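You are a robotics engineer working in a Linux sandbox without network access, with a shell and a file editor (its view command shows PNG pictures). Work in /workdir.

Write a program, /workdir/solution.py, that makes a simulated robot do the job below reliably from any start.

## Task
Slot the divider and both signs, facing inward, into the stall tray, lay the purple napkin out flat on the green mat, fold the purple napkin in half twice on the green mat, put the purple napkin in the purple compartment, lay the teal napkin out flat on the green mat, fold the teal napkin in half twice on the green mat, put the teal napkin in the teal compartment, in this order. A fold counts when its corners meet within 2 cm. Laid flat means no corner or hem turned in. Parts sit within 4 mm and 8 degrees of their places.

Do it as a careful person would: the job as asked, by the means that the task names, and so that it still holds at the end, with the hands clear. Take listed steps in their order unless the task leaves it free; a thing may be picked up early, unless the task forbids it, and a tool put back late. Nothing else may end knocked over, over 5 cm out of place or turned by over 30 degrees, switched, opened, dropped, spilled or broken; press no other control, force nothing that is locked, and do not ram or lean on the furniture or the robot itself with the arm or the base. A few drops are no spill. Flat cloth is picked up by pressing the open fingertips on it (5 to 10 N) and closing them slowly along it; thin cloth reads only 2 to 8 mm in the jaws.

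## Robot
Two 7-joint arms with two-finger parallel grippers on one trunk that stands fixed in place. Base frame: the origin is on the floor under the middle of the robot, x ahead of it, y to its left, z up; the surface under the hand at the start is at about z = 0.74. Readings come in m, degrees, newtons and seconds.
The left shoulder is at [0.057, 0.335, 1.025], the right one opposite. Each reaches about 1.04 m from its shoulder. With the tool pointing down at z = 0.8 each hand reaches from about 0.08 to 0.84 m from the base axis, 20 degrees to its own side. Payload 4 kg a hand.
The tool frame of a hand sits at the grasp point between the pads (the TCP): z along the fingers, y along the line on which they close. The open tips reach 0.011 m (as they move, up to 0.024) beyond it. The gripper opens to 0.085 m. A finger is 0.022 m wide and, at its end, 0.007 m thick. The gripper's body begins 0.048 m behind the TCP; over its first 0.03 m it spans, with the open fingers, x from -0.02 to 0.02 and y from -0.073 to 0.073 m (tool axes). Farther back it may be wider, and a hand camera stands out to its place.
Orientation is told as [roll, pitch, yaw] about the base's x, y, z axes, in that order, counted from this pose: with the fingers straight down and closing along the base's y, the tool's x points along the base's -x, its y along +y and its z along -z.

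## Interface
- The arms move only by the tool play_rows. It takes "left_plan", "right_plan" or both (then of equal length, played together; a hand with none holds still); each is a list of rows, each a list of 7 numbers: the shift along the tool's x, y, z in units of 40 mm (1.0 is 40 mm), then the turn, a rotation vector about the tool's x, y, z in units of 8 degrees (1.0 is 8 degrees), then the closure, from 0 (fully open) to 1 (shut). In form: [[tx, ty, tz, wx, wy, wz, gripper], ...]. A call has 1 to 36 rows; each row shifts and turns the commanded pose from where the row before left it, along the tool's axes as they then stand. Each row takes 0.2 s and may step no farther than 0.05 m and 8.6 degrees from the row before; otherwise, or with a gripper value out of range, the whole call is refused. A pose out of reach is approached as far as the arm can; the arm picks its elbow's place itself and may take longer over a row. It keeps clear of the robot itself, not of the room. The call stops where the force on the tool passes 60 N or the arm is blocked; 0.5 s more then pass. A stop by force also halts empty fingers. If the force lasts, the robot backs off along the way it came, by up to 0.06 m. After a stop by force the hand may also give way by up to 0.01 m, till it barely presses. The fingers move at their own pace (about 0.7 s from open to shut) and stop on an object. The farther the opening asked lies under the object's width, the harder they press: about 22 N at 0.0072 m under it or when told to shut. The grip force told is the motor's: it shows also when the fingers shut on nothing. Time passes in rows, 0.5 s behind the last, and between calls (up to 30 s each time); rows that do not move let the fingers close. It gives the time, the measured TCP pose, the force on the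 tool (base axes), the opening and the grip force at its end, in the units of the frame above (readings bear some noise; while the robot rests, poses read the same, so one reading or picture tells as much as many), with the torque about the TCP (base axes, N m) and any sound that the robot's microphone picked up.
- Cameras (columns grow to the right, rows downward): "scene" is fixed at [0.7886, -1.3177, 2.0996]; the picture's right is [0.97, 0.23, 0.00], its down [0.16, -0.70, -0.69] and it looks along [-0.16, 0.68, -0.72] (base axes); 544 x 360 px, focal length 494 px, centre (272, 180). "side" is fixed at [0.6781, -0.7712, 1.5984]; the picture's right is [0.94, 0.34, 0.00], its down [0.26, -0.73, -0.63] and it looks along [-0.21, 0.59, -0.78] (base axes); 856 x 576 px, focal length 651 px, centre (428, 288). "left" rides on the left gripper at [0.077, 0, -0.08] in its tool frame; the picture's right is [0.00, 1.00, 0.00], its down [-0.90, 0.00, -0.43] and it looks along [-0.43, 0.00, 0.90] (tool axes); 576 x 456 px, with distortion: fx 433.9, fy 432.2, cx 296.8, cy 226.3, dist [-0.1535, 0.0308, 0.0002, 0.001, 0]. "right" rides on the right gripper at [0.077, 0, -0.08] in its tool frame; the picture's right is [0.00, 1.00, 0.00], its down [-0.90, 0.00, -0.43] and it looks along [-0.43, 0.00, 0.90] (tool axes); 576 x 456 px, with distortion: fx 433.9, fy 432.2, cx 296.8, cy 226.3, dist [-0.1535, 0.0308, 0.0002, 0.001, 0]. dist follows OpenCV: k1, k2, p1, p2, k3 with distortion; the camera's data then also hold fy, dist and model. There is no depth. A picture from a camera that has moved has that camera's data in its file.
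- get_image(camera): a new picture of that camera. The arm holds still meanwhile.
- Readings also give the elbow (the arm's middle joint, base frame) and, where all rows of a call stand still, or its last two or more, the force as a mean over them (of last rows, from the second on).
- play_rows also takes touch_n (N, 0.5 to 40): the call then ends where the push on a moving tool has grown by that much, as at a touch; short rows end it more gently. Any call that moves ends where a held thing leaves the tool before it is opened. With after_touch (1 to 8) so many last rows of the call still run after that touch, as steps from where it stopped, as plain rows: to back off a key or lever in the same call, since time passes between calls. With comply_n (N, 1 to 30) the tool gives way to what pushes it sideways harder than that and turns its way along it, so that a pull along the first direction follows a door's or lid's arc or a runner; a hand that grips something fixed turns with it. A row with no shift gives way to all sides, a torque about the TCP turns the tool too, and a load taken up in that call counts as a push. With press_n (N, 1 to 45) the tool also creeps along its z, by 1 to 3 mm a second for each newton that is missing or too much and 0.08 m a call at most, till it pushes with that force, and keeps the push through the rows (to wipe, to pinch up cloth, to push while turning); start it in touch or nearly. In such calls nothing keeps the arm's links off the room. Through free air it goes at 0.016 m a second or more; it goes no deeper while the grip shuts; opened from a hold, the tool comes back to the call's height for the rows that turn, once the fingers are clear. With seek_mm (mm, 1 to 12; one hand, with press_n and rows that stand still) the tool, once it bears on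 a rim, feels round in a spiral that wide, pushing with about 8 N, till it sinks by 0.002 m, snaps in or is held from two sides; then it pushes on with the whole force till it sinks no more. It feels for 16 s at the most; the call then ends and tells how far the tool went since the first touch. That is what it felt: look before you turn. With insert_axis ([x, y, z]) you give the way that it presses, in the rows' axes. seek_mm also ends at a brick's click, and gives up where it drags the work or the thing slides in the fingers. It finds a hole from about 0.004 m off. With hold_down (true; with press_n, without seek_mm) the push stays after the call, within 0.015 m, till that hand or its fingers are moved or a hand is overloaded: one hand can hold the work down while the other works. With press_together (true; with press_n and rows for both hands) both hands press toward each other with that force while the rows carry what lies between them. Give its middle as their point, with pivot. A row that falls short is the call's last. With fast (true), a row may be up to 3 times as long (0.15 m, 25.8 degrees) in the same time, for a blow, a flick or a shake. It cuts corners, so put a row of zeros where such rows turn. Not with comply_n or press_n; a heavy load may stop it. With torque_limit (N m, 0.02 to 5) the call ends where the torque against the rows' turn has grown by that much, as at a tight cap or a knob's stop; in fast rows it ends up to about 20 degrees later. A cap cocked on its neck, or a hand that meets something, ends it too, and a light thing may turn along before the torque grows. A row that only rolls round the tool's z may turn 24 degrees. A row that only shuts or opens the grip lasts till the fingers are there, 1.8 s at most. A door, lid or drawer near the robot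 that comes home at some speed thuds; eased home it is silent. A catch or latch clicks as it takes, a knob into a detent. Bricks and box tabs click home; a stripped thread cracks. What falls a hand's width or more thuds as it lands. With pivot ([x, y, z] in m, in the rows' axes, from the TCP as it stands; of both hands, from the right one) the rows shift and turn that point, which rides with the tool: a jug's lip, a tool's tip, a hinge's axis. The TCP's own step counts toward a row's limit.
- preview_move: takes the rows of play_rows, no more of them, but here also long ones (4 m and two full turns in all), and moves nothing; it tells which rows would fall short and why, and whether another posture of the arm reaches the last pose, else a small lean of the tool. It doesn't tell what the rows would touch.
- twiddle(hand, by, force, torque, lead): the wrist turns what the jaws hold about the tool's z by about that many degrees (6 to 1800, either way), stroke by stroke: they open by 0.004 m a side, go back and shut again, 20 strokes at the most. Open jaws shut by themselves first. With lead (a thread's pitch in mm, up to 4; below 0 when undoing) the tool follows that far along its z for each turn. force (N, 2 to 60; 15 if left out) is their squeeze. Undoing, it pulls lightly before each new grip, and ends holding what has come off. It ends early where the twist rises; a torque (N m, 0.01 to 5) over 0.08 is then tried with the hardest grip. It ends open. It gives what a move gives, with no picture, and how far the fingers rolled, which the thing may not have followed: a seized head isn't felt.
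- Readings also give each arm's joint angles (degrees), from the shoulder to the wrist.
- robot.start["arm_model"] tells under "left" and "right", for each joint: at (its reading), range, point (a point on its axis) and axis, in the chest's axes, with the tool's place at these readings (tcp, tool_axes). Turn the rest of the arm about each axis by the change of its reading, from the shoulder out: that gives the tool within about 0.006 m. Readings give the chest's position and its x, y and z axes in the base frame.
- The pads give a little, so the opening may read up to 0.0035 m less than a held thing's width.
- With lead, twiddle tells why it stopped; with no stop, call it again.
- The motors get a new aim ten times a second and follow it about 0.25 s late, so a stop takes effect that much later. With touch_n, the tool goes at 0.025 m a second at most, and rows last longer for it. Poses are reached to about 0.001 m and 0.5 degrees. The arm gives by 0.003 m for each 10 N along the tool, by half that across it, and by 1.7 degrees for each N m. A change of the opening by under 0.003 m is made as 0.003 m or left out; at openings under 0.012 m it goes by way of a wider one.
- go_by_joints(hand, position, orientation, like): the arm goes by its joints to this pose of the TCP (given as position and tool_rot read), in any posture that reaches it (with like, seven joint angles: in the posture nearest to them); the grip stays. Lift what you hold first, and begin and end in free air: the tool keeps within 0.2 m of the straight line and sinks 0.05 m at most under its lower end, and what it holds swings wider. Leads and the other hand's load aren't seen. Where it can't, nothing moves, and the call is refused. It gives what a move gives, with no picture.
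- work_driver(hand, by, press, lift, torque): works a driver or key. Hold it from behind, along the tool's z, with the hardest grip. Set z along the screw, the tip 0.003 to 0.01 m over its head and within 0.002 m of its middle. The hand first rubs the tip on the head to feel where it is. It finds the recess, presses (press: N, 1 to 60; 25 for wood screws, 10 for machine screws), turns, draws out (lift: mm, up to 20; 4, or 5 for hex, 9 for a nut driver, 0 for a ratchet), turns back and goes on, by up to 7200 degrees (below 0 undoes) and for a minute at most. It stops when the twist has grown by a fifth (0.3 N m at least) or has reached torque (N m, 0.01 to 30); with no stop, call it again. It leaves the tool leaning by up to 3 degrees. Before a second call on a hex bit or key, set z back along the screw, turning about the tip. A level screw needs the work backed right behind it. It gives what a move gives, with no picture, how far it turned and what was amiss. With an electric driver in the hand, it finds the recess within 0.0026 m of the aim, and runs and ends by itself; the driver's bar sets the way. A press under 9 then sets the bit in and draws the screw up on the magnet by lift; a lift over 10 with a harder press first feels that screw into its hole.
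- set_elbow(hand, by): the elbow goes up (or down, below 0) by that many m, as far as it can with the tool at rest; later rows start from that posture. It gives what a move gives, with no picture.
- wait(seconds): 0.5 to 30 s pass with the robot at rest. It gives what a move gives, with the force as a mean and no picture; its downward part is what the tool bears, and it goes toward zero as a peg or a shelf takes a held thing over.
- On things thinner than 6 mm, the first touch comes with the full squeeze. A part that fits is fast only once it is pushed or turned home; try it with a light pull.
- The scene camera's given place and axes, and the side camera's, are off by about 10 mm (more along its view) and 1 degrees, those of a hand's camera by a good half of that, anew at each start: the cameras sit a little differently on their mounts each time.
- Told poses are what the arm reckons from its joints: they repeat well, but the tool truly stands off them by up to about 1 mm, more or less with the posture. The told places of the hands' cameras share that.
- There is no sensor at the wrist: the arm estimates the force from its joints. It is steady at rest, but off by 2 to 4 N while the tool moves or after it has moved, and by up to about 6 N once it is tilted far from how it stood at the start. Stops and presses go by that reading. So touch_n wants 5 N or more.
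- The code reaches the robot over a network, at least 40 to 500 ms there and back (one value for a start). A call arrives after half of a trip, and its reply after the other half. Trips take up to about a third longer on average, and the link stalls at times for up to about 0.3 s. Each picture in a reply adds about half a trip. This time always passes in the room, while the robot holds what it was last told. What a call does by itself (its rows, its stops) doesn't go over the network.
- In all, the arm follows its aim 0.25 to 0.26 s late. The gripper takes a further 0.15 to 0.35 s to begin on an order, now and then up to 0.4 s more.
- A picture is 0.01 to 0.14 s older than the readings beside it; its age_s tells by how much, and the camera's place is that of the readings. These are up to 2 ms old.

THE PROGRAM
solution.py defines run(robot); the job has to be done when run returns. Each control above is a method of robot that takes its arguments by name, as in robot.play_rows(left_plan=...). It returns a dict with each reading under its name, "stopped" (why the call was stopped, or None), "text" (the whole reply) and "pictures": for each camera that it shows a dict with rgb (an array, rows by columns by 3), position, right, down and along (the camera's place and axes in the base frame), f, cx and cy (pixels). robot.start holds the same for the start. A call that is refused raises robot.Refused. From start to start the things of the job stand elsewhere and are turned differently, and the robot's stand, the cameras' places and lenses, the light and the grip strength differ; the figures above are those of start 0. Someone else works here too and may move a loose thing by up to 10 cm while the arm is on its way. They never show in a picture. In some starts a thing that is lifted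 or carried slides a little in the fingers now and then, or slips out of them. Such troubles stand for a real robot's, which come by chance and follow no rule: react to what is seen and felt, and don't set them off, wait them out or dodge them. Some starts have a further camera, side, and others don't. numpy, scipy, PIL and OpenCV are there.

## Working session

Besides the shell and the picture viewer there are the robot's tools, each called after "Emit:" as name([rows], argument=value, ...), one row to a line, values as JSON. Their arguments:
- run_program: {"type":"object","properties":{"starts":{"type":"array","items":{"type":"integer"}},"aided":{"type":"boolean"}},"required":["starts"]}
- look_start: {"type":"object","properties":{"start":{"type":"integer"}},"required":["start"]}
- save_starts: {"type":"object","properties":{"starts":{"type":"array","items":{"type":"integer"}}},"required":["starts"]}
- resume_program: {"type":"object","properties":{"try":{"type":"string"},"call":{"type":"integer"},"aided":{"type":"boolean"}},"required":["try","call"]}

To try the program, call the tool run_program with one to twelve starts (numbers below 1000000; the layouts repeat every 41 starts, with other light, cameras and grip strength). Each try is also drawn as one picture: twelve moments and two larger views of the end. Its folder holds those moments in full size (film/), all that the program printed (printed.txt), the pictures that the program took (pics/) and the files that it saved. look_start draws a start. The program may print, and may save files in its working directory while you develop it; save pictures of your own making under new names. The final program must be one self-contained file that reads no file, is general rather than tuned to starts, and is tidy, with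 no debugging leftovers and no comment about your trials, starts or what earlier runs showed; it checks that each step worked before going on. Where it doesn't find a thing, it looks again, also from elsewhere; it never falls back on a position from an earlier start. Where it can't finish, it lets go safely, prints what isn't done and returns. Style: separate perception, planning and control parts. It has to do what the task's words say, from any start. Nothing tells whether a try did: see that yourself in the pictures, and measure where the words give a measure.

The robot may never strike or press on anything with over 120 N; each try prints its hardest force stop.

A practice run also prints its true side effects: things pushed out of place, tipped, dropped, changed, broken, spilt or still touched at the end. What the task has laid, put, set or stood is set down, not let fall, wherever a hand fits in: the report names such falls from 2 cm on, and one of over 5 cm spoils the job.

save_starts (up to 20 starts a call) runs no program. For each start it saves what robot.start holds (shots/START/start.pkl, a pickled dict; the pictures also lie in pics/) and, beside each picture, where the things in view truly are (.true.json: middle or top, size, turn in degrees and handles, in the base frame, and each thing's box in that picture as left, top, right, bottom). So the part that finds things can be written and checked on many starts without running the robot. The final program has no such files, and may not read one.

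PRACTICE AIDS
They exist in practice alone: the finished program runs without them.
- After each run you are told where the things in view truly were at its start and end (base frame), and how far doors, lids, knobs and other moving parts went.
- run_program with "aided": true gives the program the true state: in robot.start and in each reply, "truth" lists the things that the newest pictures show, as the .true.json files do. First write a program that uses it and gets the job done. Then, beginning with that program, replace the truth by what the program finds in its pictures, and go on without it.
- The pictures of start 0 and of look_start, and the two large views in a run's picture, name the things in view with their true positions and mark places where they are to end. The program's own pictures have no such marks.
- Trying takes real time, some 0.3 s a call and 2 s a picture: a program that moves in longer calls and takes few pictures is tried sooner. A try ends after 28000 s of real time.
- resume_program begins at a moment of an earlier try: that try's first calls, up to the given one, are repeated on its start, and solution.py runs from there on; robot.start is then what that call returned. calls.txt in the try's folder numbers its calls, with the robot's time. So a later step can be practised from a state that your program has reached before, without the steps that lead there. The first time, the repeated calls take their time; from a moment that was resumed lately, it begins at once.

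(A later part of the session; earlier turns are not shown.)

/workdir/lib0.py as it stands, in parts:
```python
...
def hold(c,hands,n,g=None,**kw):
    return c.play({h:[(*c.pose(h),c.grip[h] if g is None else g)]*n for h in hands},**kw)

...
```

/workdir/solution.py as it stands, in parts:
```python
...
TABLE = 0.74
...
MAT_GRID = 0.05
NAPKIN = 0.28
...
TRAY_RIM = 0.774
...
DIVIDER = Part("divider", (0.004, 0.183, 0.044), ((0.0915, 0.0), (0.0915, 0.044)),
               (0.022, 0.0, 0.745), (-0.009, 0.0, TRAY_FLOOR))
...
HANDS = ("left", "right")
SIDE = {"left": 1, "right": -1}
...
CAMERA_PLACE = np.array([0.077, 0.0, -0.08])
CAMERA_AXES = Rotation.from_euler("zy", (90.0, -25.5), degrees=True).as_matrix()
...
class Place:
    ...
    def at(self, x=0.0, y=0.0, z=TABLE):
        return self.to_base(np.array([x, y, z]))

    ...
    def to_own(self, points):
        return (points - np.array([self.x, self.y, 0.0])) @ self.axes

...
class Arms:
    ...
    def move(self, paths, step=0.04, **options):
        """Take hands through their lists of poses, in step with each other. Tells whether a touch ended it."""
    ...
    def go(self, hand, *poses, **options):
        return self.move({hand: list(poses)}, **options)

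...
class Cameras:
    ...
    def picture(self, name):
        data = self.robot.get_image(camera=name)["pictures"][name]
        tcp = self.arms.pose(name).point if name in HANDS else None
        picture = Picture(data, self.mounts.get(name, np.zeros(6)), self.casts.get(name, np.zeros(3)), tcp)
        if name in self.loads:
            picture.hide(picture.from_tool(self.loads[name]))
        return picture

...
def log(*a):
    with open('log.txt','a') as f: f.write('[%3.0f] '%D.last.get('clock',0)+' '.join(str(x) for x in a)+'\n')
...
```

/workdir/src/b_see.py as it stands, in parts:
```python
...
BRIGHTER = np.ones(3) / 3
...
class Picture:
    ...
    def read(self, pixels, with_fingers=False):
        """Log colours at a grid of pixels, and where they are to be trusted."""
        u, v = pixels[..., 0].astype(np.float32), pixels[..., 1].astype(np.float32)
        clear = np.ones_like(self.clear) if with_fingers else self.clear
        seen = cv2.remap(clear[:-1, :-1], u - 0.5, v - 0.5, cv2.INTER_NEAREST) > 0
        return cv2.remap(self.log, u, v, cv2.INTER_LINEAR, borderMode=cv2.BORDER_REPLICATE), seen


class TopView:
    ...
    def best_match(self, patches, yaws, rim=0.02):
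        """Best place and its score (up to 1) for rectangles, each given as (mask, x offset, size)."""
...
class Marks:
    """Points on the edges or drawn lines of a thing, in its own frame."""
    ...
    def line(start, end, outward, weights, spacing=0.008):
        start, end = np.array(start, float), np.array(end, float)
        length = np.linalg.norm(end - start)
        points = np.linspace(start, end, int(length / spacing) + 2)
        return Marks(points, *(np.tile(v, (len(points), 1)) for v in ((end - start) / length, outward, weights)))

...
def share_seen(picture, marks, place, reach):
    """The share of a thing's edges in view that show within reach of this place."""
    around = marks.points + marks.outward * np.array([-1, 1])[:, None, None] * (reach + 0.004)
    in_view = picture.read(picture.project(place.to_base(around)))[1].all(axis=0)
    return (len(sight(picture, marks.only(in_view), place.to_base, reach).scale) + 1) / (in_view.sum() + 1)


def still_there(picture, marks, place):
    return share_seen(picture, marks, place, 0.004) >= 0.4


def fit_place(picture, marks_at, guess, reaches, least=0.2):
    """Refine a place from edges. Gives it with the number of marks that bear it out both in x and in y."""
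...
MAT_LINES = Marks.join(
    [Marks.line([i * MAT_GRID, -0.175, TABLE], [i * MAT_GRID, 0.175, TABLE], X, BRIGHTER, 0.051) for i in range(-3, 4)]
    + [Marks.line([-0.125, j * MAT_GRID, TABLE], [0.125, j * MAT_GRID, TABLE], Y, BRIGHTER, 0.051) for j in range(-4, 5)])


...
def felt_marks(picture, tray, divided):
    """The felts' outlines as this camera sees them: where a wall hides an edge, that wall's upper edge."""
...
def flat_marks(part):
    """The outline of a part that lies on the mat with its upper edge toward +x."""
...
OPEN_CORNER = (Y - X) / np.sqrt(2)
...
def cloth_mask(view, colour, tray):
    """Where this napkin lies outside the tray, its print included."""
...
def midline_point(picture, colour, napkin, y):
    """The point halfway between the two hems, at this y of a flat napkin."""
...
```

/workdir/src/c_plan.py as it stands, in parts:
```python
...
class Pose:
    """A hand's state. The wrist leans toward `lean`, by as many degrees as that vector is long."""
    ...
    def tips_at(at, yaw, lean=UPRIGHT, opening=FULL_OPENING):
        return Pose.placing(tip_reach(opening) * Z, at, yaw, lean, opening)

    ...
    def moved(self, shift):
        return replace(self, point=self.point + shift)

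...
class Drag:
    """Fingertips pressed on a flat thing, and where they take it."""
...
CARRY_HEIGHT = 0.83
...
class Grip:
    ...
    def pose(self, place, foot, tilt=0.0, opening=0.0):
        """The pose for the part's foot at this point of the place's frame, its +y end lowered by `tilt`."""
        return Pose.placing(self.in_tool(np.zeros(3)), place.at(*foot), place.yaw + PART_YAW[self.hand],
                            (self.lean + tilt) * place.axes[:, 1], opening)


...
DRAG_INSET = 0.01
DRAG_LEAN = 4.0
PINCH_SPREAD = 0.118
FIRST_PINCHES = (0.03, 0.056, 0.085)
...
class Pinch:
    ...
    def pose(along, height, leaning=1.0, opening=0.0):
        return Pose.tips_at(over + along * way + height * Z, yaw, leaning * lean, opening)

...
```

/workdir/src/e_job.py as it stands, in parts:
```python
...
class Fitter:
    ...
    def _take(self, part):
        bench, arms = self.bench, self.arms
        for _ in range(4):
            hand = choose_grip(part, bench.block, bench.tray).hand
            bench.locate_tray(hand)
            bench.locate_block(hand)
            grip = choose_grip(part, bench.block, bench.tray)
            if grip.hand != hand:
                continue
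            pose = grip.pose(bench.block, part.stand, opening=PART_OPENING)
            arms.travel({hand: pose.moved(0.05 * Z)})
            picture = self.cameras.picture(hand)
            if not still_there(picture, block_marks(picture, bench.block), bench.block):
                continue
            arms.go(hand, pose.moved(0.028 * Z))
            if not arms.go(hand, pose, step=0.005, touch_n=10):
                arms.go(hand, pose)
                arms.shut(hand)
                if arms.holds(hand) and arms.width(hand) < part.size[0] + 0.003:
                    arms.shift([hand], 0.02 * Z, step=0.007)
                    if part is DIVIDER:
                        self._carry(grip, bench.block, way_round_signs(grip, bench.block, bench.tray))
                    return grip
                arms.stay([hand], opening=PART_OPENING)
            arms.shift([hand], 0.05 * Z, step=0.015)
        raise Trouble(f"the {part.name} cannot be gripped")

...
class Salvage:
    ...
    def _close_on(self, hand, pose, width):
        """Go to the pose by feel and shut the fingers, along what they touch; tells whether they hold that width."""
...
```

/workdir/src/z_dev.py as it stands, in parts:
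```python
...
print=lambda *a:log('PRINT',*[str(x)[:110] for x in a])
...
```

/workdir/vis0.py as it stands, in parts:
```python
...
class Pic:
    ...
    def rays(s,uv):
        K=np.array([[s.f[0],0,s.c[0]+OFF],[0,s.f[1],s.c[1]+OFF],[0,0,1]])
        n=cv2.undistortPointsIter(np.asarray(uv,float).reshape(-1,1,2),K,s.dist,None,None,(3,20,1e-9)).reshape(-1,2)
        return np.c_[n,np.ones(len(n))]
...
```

```bash
cd /workdir; sed -n 297,366p src/b_see.py
```

```text
    fingers_agree = np.abs(on_tool[0].misfit(close.from_tool)) < 1.5
    if agree.sum() < max(250, 0.7 * len(agree)) or fingers_agree.sum() < 30:
        return None
    return values[:6], Place(*values[6:9])


# ---- The tray and the block ----------------------------------------------------------

FELT_WEIGHTS = {"purple": MORE_PURPLE, "teal": BLUER}


def find_tray(picture, around, span):
    view = TopView(picture, around, span, 0.005, TRAY_FLOOR)
    green, blue, _ = view.tints()
    masks = {"purple": (blue > 0.12) & (green < 0), "teal": green > 0.57}
    tray, score = view.best_match([(masks[c], FELT_X[c], FELT_SIZE) for c in masks], np.arange(-30, 31, 3), rim=0.012)
    return tray if score > 0.4 else None


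def felt_marks(picture, tray, divided):
    """The felts' outlines as this camera sees them: where a wall hides an edge, that wall's upper edge."""
    eye, parts = tray.to_own(picture.place), []
    near, far, side = TRAY_INSIDE
    for colour, x in FELT_X.items():
        marks = Marks.outline(FELT_SIZE, TRAY_FLOOR, FELT_WEIGHTS[colour], x, margin=0.012, spacing=0.005)
        walls = [(-X, -near, TRAY_RIM), (X, far, TRAY_RIM), (Y, side, TRAY_RIM), (-Y, side, TRAY_RIM)]
        if divided:
            inward = X * np.sign(DIVIDER.seat[0] - x)
            walls.append((inward, inward @ DIVIDER.seat - DIVIDER.size[0] / 2, DIVIDER.seat[2] + DIVIDER.size[2]))
        keep = np.ones(len(marks.points), bool)
        for outward, distance, top in walls:
            crossing = marks.points + (eye - marks.points) * ((top - marks.points[:, 2:]) / (eye[2] - marks.points[:, 2:]))
            hidden = crossing @ outward - distance
            behind = (hidden > 0) & (marks.outward @ outward > 0.5)
            marks.points[behind] = (crossing - hidden[:, None] * outward)[behind]
            keep &= (hidden < -0.003) | (marks.outward @ outward > 0.5)
        parts.append(marks.only(keep))
    return Marks.join(parts)


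def fit_tray(picture, guess, divided):
    tray, support = fit_place(picture, partial(felt_marks, picture, divided=divided), guess, (0.009, 0.004, 0.002), 0.35)
    return tray if support >= 12 and share_seen(picture, felt_marks(picture, tray, divided), tray, 0.004) > 0.75 else None


def brown_mask(view):
    green, blue, _ = view.tints()
    return (green < -0.08) & (blue < -0.02) & (blue - green > -0.03)


def find_block(picture, around, span):
    view = TopView(picture, around, span, 0.003, BLOCK_TOP)
    block, score = view.best_match([(brown_mask(view), 0.0, BLOCK_SIZE)], np.arange(-45, 46, 3), rim=0.015)
    return block if score > 0.5 else None


def block_marks(picture, block):
    """The block's outline against the table: its foot on the sides that face the camera, else its top."""
    marks = Marks.outline(BLOCK_SIZE, BLOCK_TOP, LESS_GREEN * 2.5, margin=0.004, spacing=0.003)
    facing = np.sum((block.to_own(picture.place) - marks.points) * marks.outward, axis=1) > 0
    marks.points[facing, 2] = TABLE
    return marks


def fit_block(picture, guess):
    block, support = fit_place(picture, partial(block_marks, picture), guess, (0.007, 0.004, 0.002))
    return block if support >= 15 else None


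# ---- The divider and the signs -------------------------------------------------------
```

```bash
cd /workdir && cp -r src src_061 && awk 'length>120{print FILENAME":"FNR":"length": "$0}' src/[a-e]_*.py; python - <<'E'
import importlib
for m in('pyflakes','black','pycodestyle','vulture'):
    try: importlib.import_module(m); print(m,'ok')
    except Exception as e: print(m,'no')
E
ls runs | tail -5; ls runs/035_start43* | head -20
```

```text
src/b_see.py:26:124:         self.told_place = np.array(data["position"] if tcp is None else tcp + self.told_axes @ (CAMERA_PLACE @ CAMERA_AXES))
src/b_see.py:230:122:     + [Marks.line([-0.125, j * MAT_GRID, TABLE], [0.125, j * MAT_GRID, TABLE], Y, BRIGHTER, 0.051) for j in range(-4, 5)])
src/b_see.py:328:123:             crossing = marks.points + (eye - marks.points) * ((top - marks.points[:, 2:]) / (eye[2] - marks.points[:, 2:]))
src/b_see.py:338:121:     tray, support = fit_place(picture, partial(felt_marks, picture, divided=divided), guess, (0.009, 0.004, 0.002), 0.35)
src/b_see.py:339:122:     return tray if support >= 12 and share_seen(picture, felt_marks(picture, tray, divided), tray, 0.004) > 0.75 else None
src/b_see.py:435:128:             gain[bare] = self.view.log[bare] - np.median(self.view.log[on_block & compared] - gain[on_block & compared], axis=0)
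src/b_see.py:449:130:         cells = (self.view.place.to_own(self.eye + rays * stretch)[..., :2] - [self.view.xs[0], self.view.ys[0]]) / self.view.cell
src/b_see.py:456:124:     """The board whose silhouettes best match what has changed, by a search that narrows step by step; None if none does."""
src/b_see.py:464:125:     heat = cv2.GaussianBlur(sum(np.maximum(change.evidence, 0) ** 2 for change in changes), (0, 0), 12).ravel() ** 3.0 + 1e-9
src/b_see.py:480:128:         middles, turns, scores = np.r_[middles, new_middles][keep], Rotation.concatenate([turns, new_turns])[keep], pooled[keep]
src/b_see.py:530:124:     napkin, score = view.best_match([(cloth_mask(view, colour, tray), 0.0, (NAPKIN, NAPKIN))], np.arange(-44, 45, 2), 0.015)
src/b_see.py:585:123:         return np.ptp(np.percentile(self.place.to_own(self.view.points[self.mask])[:, :2], (2, 98), axis=0), axis=0) / 0.96
src/c_plan.py:144:123:     feet = [np.array([DIVIDER.stand[0], np.sign(block.to_own(tray.at())[1]) * y, CARRY_HEIGHT]) for y in (0.18, 0.12, 0.0)]
src/c_plan.py:209:124:     walls = ((-outer, (near, outer[1])), ((far, -outer[1]), outer), (-outer, (outer[0], -side)), ((-outer[0], side), outer))
src/c_plan.py:224:133:     rims += [(0.011, half + 0.012, tip - 0.02), (0.018, half + 0.028, tip - 0.04), (0.02, half + 0.032, -0.048), (0.02, 0.0, -0.048)]
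src/c_plan.py:258:124:     for aside, share in product(np.linspace((rim @ level).min() + 0.005, (rim @ level).max() - 0.005, 11), (0.0, 0.5, 1.0)):
src/c_plan.py:419:123:     poses = (Pose.tips_at(place.at(*lead[:2] * (NAPKIN / 2 - DRAG_INSET)), place.yaw + yaw, -DRAG_LEAN * place.axes @ lead)
src/c_plan.py:450:121:         start = Pose.tips_at(spot, packet.place.yaw + 135, -angle * packet.place.axes @ OPEN_CORNER, min(0.06, 2 * free))
src/c_plan.py:490:126:     """From a pinch by the second crease: draw the packet low over the compartment's near wall, its loose corners trailing."""
src/e_job.py:235:121:         """A touch on the rail tells how deep the sign hangs in the fingers. A foot that misses its slot feels for it."""
src/e_job.py:240:126:         self.arms.go(grip.hand, *(grip.pose(self.bench.tray, (at, y, TRAY_RIM + 0.005)) for at in (beside, x, x)), step=0.004)
src/e_job.py:258:122:     """Gets a part back into the right hand after a fall. Made before the part is taken, it keeps how the table looked."""
src/e_job.py:284:121:         """Get the part on the mat, where it can be made out exactly; from there the left hand passes it to the right."""
src/e_job.py:360:123:             if still_there(bench.cameras.picture("left"), flat_marks(part), place) and self._close_on("left", pose, width):
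src/e_job.py:440:124:                 spots[hand] = midline_point(self.cameras.picture(hand), self.colour, self.napkin, SIDE[hand] * PINCH_SPREAD)
src/e_job.py:441:125:             arms.move({hand: [Pose.tips_at(spots[hand] + 0.04 * Z, yaws[hand], opening=FIRST_PINCHES[0])] for hand in HANDS})
src/e_job.py:467:122:                     self.arms.go("right", self.arms.pose("right").moved(0.04 * Z), hold.start.moved(0.04 * Z), step=0.015)
pyflakes no
black no
pycodestyle no
vulture no
057_start90
058_start83
059_start83
060_start83
061_start72
calls.txt
film
film.png
pics
printed.txt
solution.py
```

```bash
cd /workdir && cat > edit1.py <<'E'
def sub(f,a,b):
    s=open(f).read(); assert s.count(a)==1,(f,a,s.count(a)); open(f,'w').write(s.replace(a,b))
B,C,J='src/b_see.py','src/c_plan.py','src/e_job.py'
sub(B,'''        self.told_place = np.array(data["position"] if tcp is None else tcp + self.told_axes @ (CAMERA_PLACE @ CAMERA_AXES))
''','''        off_tcp = self.told_axes @ (CAMERA_PLACE @ CAMERA_AXES)
        self.told_place = np.array(data["position"]) if tcp is None else tcp + off_tcp
''')
sub(B,'''    [Marks.line([i * MAT_GRID, -0.175, TABLE], [i * MAT_GRID, 0.175, TABLE], X, BRIGHTER, 0.051) for i in range(-3, 4)]
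    + [Marks.line([-0.125, j * MAT_GRID, TABLE], [0.125, j * MAT_GRID, TABLE], Y, BRIGHTER, 0.051) for j in range(-4, 5)])
''','''    [Marks.line([x, -0.175, TABLE], [x, 0.175, TABLE], X, BRIGHTER, 0.051) for x in np.arange(-3, 4) * MAT_GRID]
    + [Marks.line([-0.125, y, TABLE], [0.125, y, TABLE], Y, BRIGHTER, 0.051) for y in np.arange(-4, 5) * MAT_GRID])
''')
sub(B,'''            crossing = marks.points + (eye - marks.points) * ((top - marks.points[:, 2:]) / (eye[2] - marks.points[:, 2:]))
''','''            rays = eye - marks.points
            crossing = marks.points + rays * ((top - marks.points[:, 2:]) / rays[:, 2:])
''')
sub(B,'''    tray, support = fit_place(picture, partial(felt_marks, picture, divided=divided), guess, (0.009, 0.004, 0.002), 0.35)
    return tray if support >= 12 and share_seen(picture, felt_marks(picture, tray, divided), tray, 0.004) > 0.75 else None
''','''    marks_at = partial(felt_marks, picture, divided=divided)
    tray, support = fit_place(picture, marks_at, guess, (0.009, 0.004, 0.002), 0.35)
    return tray if support >= 12 and share_seen(picture, marks_at(tray), tray, 0.004) > 0.75 else None
''')
sub(B,'''            gain[bare] = self.view.log[bare] - np.median(self.view.log[on_block & compared] - gain[on_block & compared], axis=0)
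''','''            gain[bare] = self.view.log[bare] - np.median((self.view.log - gain)[on_block & compared], axis=0)
''')
sub(B,'''        cells = (self.view.place.to_own(self.eye + rays * stretch)[..., :2] - [self.view.xs[0], self.view.ys[0]]) / self.view.cell
''','''        on_map = self.view.place.to_own(self.eye + rays * stretch)[..., :2]
        cells = (on_map - [self.view.xs[0], self.view.ys[0]]) / self.view.cell
''')
sub(B,'''"""The board whose silhouettes best match what has changed, by a search that narrows step by step; None if none does."""''','''"""The board whose silhouettes best match what has changed, by a narrowing search; None if none does."""''')
sub(B,'''    heat = cv2.GaussianBlur(sum(np.maximum(change.evidence, 0) ** 2 for change in changes), (0, 0), 12).ravel() ** 3.0 + 1e-9
''','''    heat = sum(np.maximum(change.evidence, 0) ** 2 for change in changes)
    heat = cv2.GaussianBlur(heat, (0, 0), 12).ravel() ** 3.0 + 1e-9
''')
sub(B,'''        middles, turns, scores = np.r_[middles, new_middles][keep], Rotation.concatenate([turns, new_turns])[keep], pooled[keep]
''','''        middles, turns = np.r_[middles, new_middles][keep], Rotation.concatenate([turns, new_turns])[keep]
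        scores = pooled[keep]
''')
sub(B,'''    napkin, score = view.best_match([(cloth_mask(view, colour, tray), 0.0, (NAPKIN, NAPKIN))], np.arange(-44, 45, 2), 0.015)
''','''    square = (cloth_mask(view, colour, tray), 0.0, (NAPKIN, NAPKIN))
    napkin, score = view.best_match([square], np.arange(-44, 45, 2), 0.015)
''')
sub(B,'''        return np.ptp(np.percentile(self.place.to_own(self.view.points[self.mask])[:, :2], (2, 98), axis=0), axis=0) / 0.96
''','''        low, high = np.percentile(self.place.to_own(self.view.points[self.mask])[:, :2], (2, 98), axis=0)
        return (high - low) / 0.96
''')
sub(C,'''    feet = [np.array([DIVIDER.stand[0], np.sign(block.to_own(tray.at())[1]) * y, CARRY_HEIGHT]) for y in (0.18, 0.12, 0.0)]
''','''    side = np.sign(block.to_own(tray.at())[1])
    feet = [np.array([DIVIDER.stand[0], side * y, CARRY_HEIGHT]) for y in (0.18, 0.12, 0.0)]
''')
sub(C,'''    walls = ((-outer, (near, outer[1])), ((far, -outer[1]), outer), (-outer, (outer[0], -side)), ((-outer[0], side), outer))
''','''    walls = ((-outer, (near, outer[1])), ((far, -outer[1]), outer),
             (-outer, (outer[0], -side)), ((-outer[0], side), outer))
''')
sub(C,'''    rims += [(0.011, half + 0.012, tip - 0.02), (0.018, half + 0.028, tip - 0.04), (0.02, half + 0.032, -0.048), (0.02, 0.0, -0.048)]
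''','''    rims += [(0.011, half + 0.012, tip - 0.02), (0.018, half + 0.028, tip - 0.04),
             (0.02, half + 0.032, -0.048), (0.02, 0.0, -0.048)]
''')
sub(C,'''    for aside, share in product(np.linspace((rim @ level).min() + 0.005, (rim @ level).max() - 0.005, 11), (0.0, 0.5, 1.0)):
''','''    asides = np.linspace((rim @ level).min() + 0.005, (rim @ level).max() - 0.005, 11)
    for aside, share in product(asides, (0.0, 0.5, 1.0)):
''')
sub(C,'''    poses = (Pose.tips_at(place.at(*lead[:2] * (NAPKIN / 2 - DRAG_INSET)), place.yaw + yaw, -DRAG_LEAN * place.axes @ lead)
             for place in (napkin, end))
    return Drag(*poses)
''','''    hem = lead[:2] * (NAPKIN / 2 - DRAG_INSET)
    return Drag(*(Pose.tips_at(place.at(*hem), place.yaw + yaw, -DRAG_LEAN * place.axes @ lead)
                  for place in (napkin, end)))
''')
sub(C,'''        start = Pose.tips_at(spot, packet.place.yaw + 135, -angle * packet.place.axes @ OPEN_CORNER, min(0.06, 2 * free))
''','''        lean = -angle * packet.place.axes @ OPEN_CORNER
        start = Pose.tips_at(spot, packet.place.yaw + 135, lean, min(0.06, 2 * free))
''')
sub(C,'''"""From a pinch by the second crease: draw the packet low over the compartment's near wall, its loose corners trailing."""''','''"""From a pinch by the second crease: draw the packet low over the tray's wall, its loose corners trailing."""''')
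sub(J,'''"""A touch on the rail tells how deep the sign hangs in the fingers. A foot that misses its slot feels for it."""''','''"""A touch on the rail tells how deep the sign hangs in the fingers. If it misses its slot, it feels for it."""''')
sub(J,'''        self.arms.go(grip.hand, *(grip.pose(self.bench.tray, (at, y, TRAY_RIM + 0.005)) for at in (beside, x, x)), step=0.004)
''','''        across = [grip.pose(self.bench.tray, (at, y, TRAY_RIM + 0.005)) for at in (beside, x, x)]
        self.arms.go(grip.hand, *across, step=0.004)
''')
sub(J,'''"""Gets a part back into the right hand after a fall. Made before the part is taken, it keeps how the table looked."""''','''"""Gets a fallen part back into the right hand. Made before the part is taken, it keeps how the table looked."""''')
sub(J,'''"""Get the part on the mat, where it can be made out exactly; from there the left hand passes it to the right."""''','''"""Get the part on the mat, where it can be made out exactly; there the left hand passes it to the right."""''')
sub(J,'''            if still_there(bench.cameras.picture("left"), flat_marks(part), place) and self._close_on("left", pose, width):
''','''            unmoved = still_there(bench.cameras.picture("left"), flat_marks(part), place)
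            if unmoved and self._close_on("left", pose, width):
''')
sub(J,'''                spots[hand] = midline_point(self.cameras.picture(hand), self.colour, self.napkin, SIDE[hand] * PINCH_SPREAD)
            arms.move({hand: [Pose.tips_at(spots[hand] + 0.04 * Z, yaws[hand], opening=FIRST_PINCHES[0])] for hand in HANDS})
''','''                picture = self.cameras.picture(hand)
                spots[hand] = midline_point(picture, self.colour, self.napkin, SIDE[hand] * PINCH_SPREAD)
            arms.move({hand: [Pose.tips_at(spot + 0.04 * Z, yaws[hand], opening=FIRST_PINCHES[0])]
                       for hand, spot in spots.items()})
''')
sub(J,'''                    self.arms.go("right", self.arms.pose("right").moved(0.04 * Z), hold.start.moved(0.04 * Z), step=0.015)
''','''                    hop = [pose.moved(0.04 * Z) for pose in (self.arms.pose("right"), hold.start)]
                    self.arms.go("right", *hop, step=0.015)
''')
E
python edit1.py && awk 'length>120{print FILENAME":"FNR":"length": "$0}' src/[a-e]_*.py; ./build.sh && python - <<'E'
import ast,re
s=open('/workdir/solution.py').read(); t=ast.parse(s)
names=set()
for n in ast.walk(t):
    if isinstance(n,(ast.FunctionDef,ast.ClassDef)): names.add(n.name)
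for n in t.body:
    if isinstance(n,ast.Assign):
        for x in n.targets:
            for y in ast.walk(x):
                if isinstance(y,ast.Name): names.add(y.id)
    if isinstance(n,(ast.Import,ast.ImportFrom)):
        for a in n.names: names.add(a.asname or a.name)
print([n for n in sorted(names) if len(re.findall(r'\b'+n+r'\b',s))<2])
E
cat t_tr.py | head -30; cat t_blk.py | head -30; cat dv.py
```

```text
[]
from dv import *
from multiprocessing import Pool
def one(f):
    p=L(f); T=TP(p,'stall tray'); o={}
    if T:
        v=TopView(p,T.shifted(FELT_X['teal']),(0.12,0.12),0.005,TRAY_FLOOR); g,b,br=v.tints()
        if v.seen.mean()>0.3: o['felt']=[np.median(x[v.seen]) for x in(g,b,br)]
        if 'locate_tray' in f:
            dv=TT(p,'plywood divider'); dv=bool(dv) and np.linalg.norm(np.array(dv[0]['centre'][:2])-T.at()[:2])<0.03
            fit=fit_tray(p,T,dv)
            if fit: o['share']=share_seen(p,felt_marks(p,fit,dv),fit,0.004)
    N=TT(p,'teal napkin') and TT(p,'teal napkin')[0]['lies_open']>0.9 and TP(p,'teal napkin')
    if N:
        v=TopView(p,N,(0.2,0.2),0.005); g,b,br=v.tints()
        if v.seen.mean()>0.3: o['nap']=[np.median(x[v.seen]) for x in(g,b,br)]
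    return f,o
fs=G('051*/*_sc_leads')+G('045*/*_sc_leads')+G('051*/*_si_set_up')+G('045*/*_si_set_up')+[f for f in G('051*/*locate_tray')+G('045*/*locate_tray')+G('051*/*look_at_napkin') if 'start75' not in f]
R=Pool(12).map(one,fs)
np.set_printoptions(precision=2)
for k in('felt','nap'):
  for cam in(('sc','si'),('le','ri')):
    A=np.array([o[k] for f,o in R if k in o and os.path.basename(f)[4:6] in cam]); print(k,cam,len(A)); print(np.percentile(A,(0,5,50,95,100),axis=0).T)
S=sorted((o['share'],f[14:]) for f,o in R if 'share' in o); print(len(S),S[:6],S[len(S)//2])
p=L(G('051_start75/030*')[0]); r=find_tray(p,Place(0.53,0.24),(0.7,0.7)); f=fit_tray(p,r,False); print(r,f,f and share_seen(p,felt_marks(p,f,False),f,0.004))
from dv import *
import dv,t_obj
cal=pickle.load(open('v/cal022.pkl','rb'))
for p in [LC(f) for f in G('023*/*locate_block')]:
    b=TB(p); f=find_block(p,b,(.7,.7)); print(perr(f,b),perr(fit_block(p,f),b))
for p in [LC(f) for f in G('023*/*take')]:
    b=TB(p); print([still_there(p,block_marks(p,q),q) for q in(b,b.shifted(.01),b.shifted(-.03,.02),b.shifted(0,.04))])
for p in [LC(f) for f in G('023*/*undist*')]:
    c=p.tag.split()[0]; b=TP(p,c+' napkin'); print(p.f[-30:],[still_there(p,hem_marks(c),q) for q in(b,b.shifted(.01,.01),b.shifted(-.03,.02),b.shifted(0,.04))])
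for p in [LC(f) for f in G('023*/*check_seat')]:
    b=TP(p,'stall tray'); t=fit_tray(p,b,True); print(perr(t,b),[None if r is None else r*1000 for r in(divider_rise(p,t),sign_offset(p,t,SIGNS[0].seat),sign_offset(p,t,SIGNS[1].seat))])
for p in [LC(f) for f in G('023*/*at_napkin')]:
    c=p.tag.split()[0]; b=TP(p,c+' napkin'); t=fit_napkin(p,b,c); print(perr(t,b),t and hem_stray(p,c,t))
E=[]
for s in range(43):
    T=t_obj.truth0(s); st=pickle.load(open(f'shots/{s}/start.pkl','rb')); p=Picture(st['pictures']['scene'])
    d=T['plywood divider'][0]; b=Place(*d['centre'][:2],d['yaw']+90).shifted(-0.022); e=perr(find_block(p,Place(.5,.05),(1,1.7)),b)
    if e is None or abs(e[:2]).max()>40: print(s,e,p.told_place)
import sys,time,os,pickle,glob
exec(open('/workdir/src/a_head.py').read()+open('/workdir/src/b_see.py').read()+open('/workdir/src/c_plan.py').read())
from mont import mont
np.set_printoptions(suppress=True,linewidth=200,precision=1)
def L(f,raw=False):
    d,t,o,mo,cast,tag=pickle.load(open(f.replace('.png','.pkl'),'rb'))
    p=Picture(d,np.zeros(6) if mo is None or raw else mo,np.zeros(3) if cast is None else cast,o[{'le':'left','ri':'right'}[os.path.basename(f)[4:6]]+'_position'] if 'fy' in d else None); p.truth=t or []; p.o=o; p.tag=tag; p.f=f
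    return p
def G(pat): return sorted(glob.glob('/workdir/runs/'+pat+'.pkl'))
def TT(p,name): return [t for t in p.truth if t['name']==name]
def TP(p,name):
    t=TT(p,name)
    if not t: return None
    t=t[0]
    if 'napkin' in name:
        k=np.array(t['own_corners'])[:,:2]; d=k[3]-k[0]+k[2]-k[1]; return Place(*k.mean(0),np.degrees(np.arctan2(d[1],d[0])))
    return Place(*t.get('centre',t.get('top'))[:2],(t['yaw']+180)%180-90)
def perr(p,t): return None if p is None else np.array([(p.x-t.x)*1000,(p.y-t.y)*1000,p.yaw-t.yaw])
def draw(p,sets=(),z=1,gain=1):
    im=cv2.resize(np.clip(p.rgb[...,::-1]*gain,0,255).astype(np.uint8),None,fx=z,fy=z,interpolation=cv2.INTER_CUBIC)
    for pts,c in sets:
        for u in pts: cv2.circle(im,tuple(int(round(v)) for v in (u+0.5)*z-0.5),1,c,-1)
    return im
_cal={}
def LC(f):
    """with a fresh calibration"""
    p=L(f); r=os.path.dirname(f); h=os.path.basename(f)[4:6]
    if h in('le','ri'):
        if (r,h) not in _cal:
            ps=[L(g,1) for g in sorted(glob.glob(r+f'/*{h}_calib*.pkl'))[:4]]; _cal[r,h]=calibrate(ps[:3],ps[3],TP(ps[1],'green mat'),0.0853)[0]
        p.set_mount(_cal[r,h])
    return p
def TB(p):
    if TT(p,'sign block'): return TP(p,'sign block')
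    sg=[t for t in TT(p,'stall sign') if abs(t['foot_top_z'][0]-0.746)<0.002 and t['tilt']<5]
    t=max(sg,key=lambda t:t['centre'][1]); return Place(*t['centre'][:2],t['yaw']+90).shifted(0.022,-0.048)
```

```bash
cd /workdir && cp solution.py cand_062.py && tail -3 solution.py
```

```text
        bench.rest(*HANDS)
    except (Trouble, robot.Refused) as trouble:
        print(f"The hands are not clear: {trouble}.")
```

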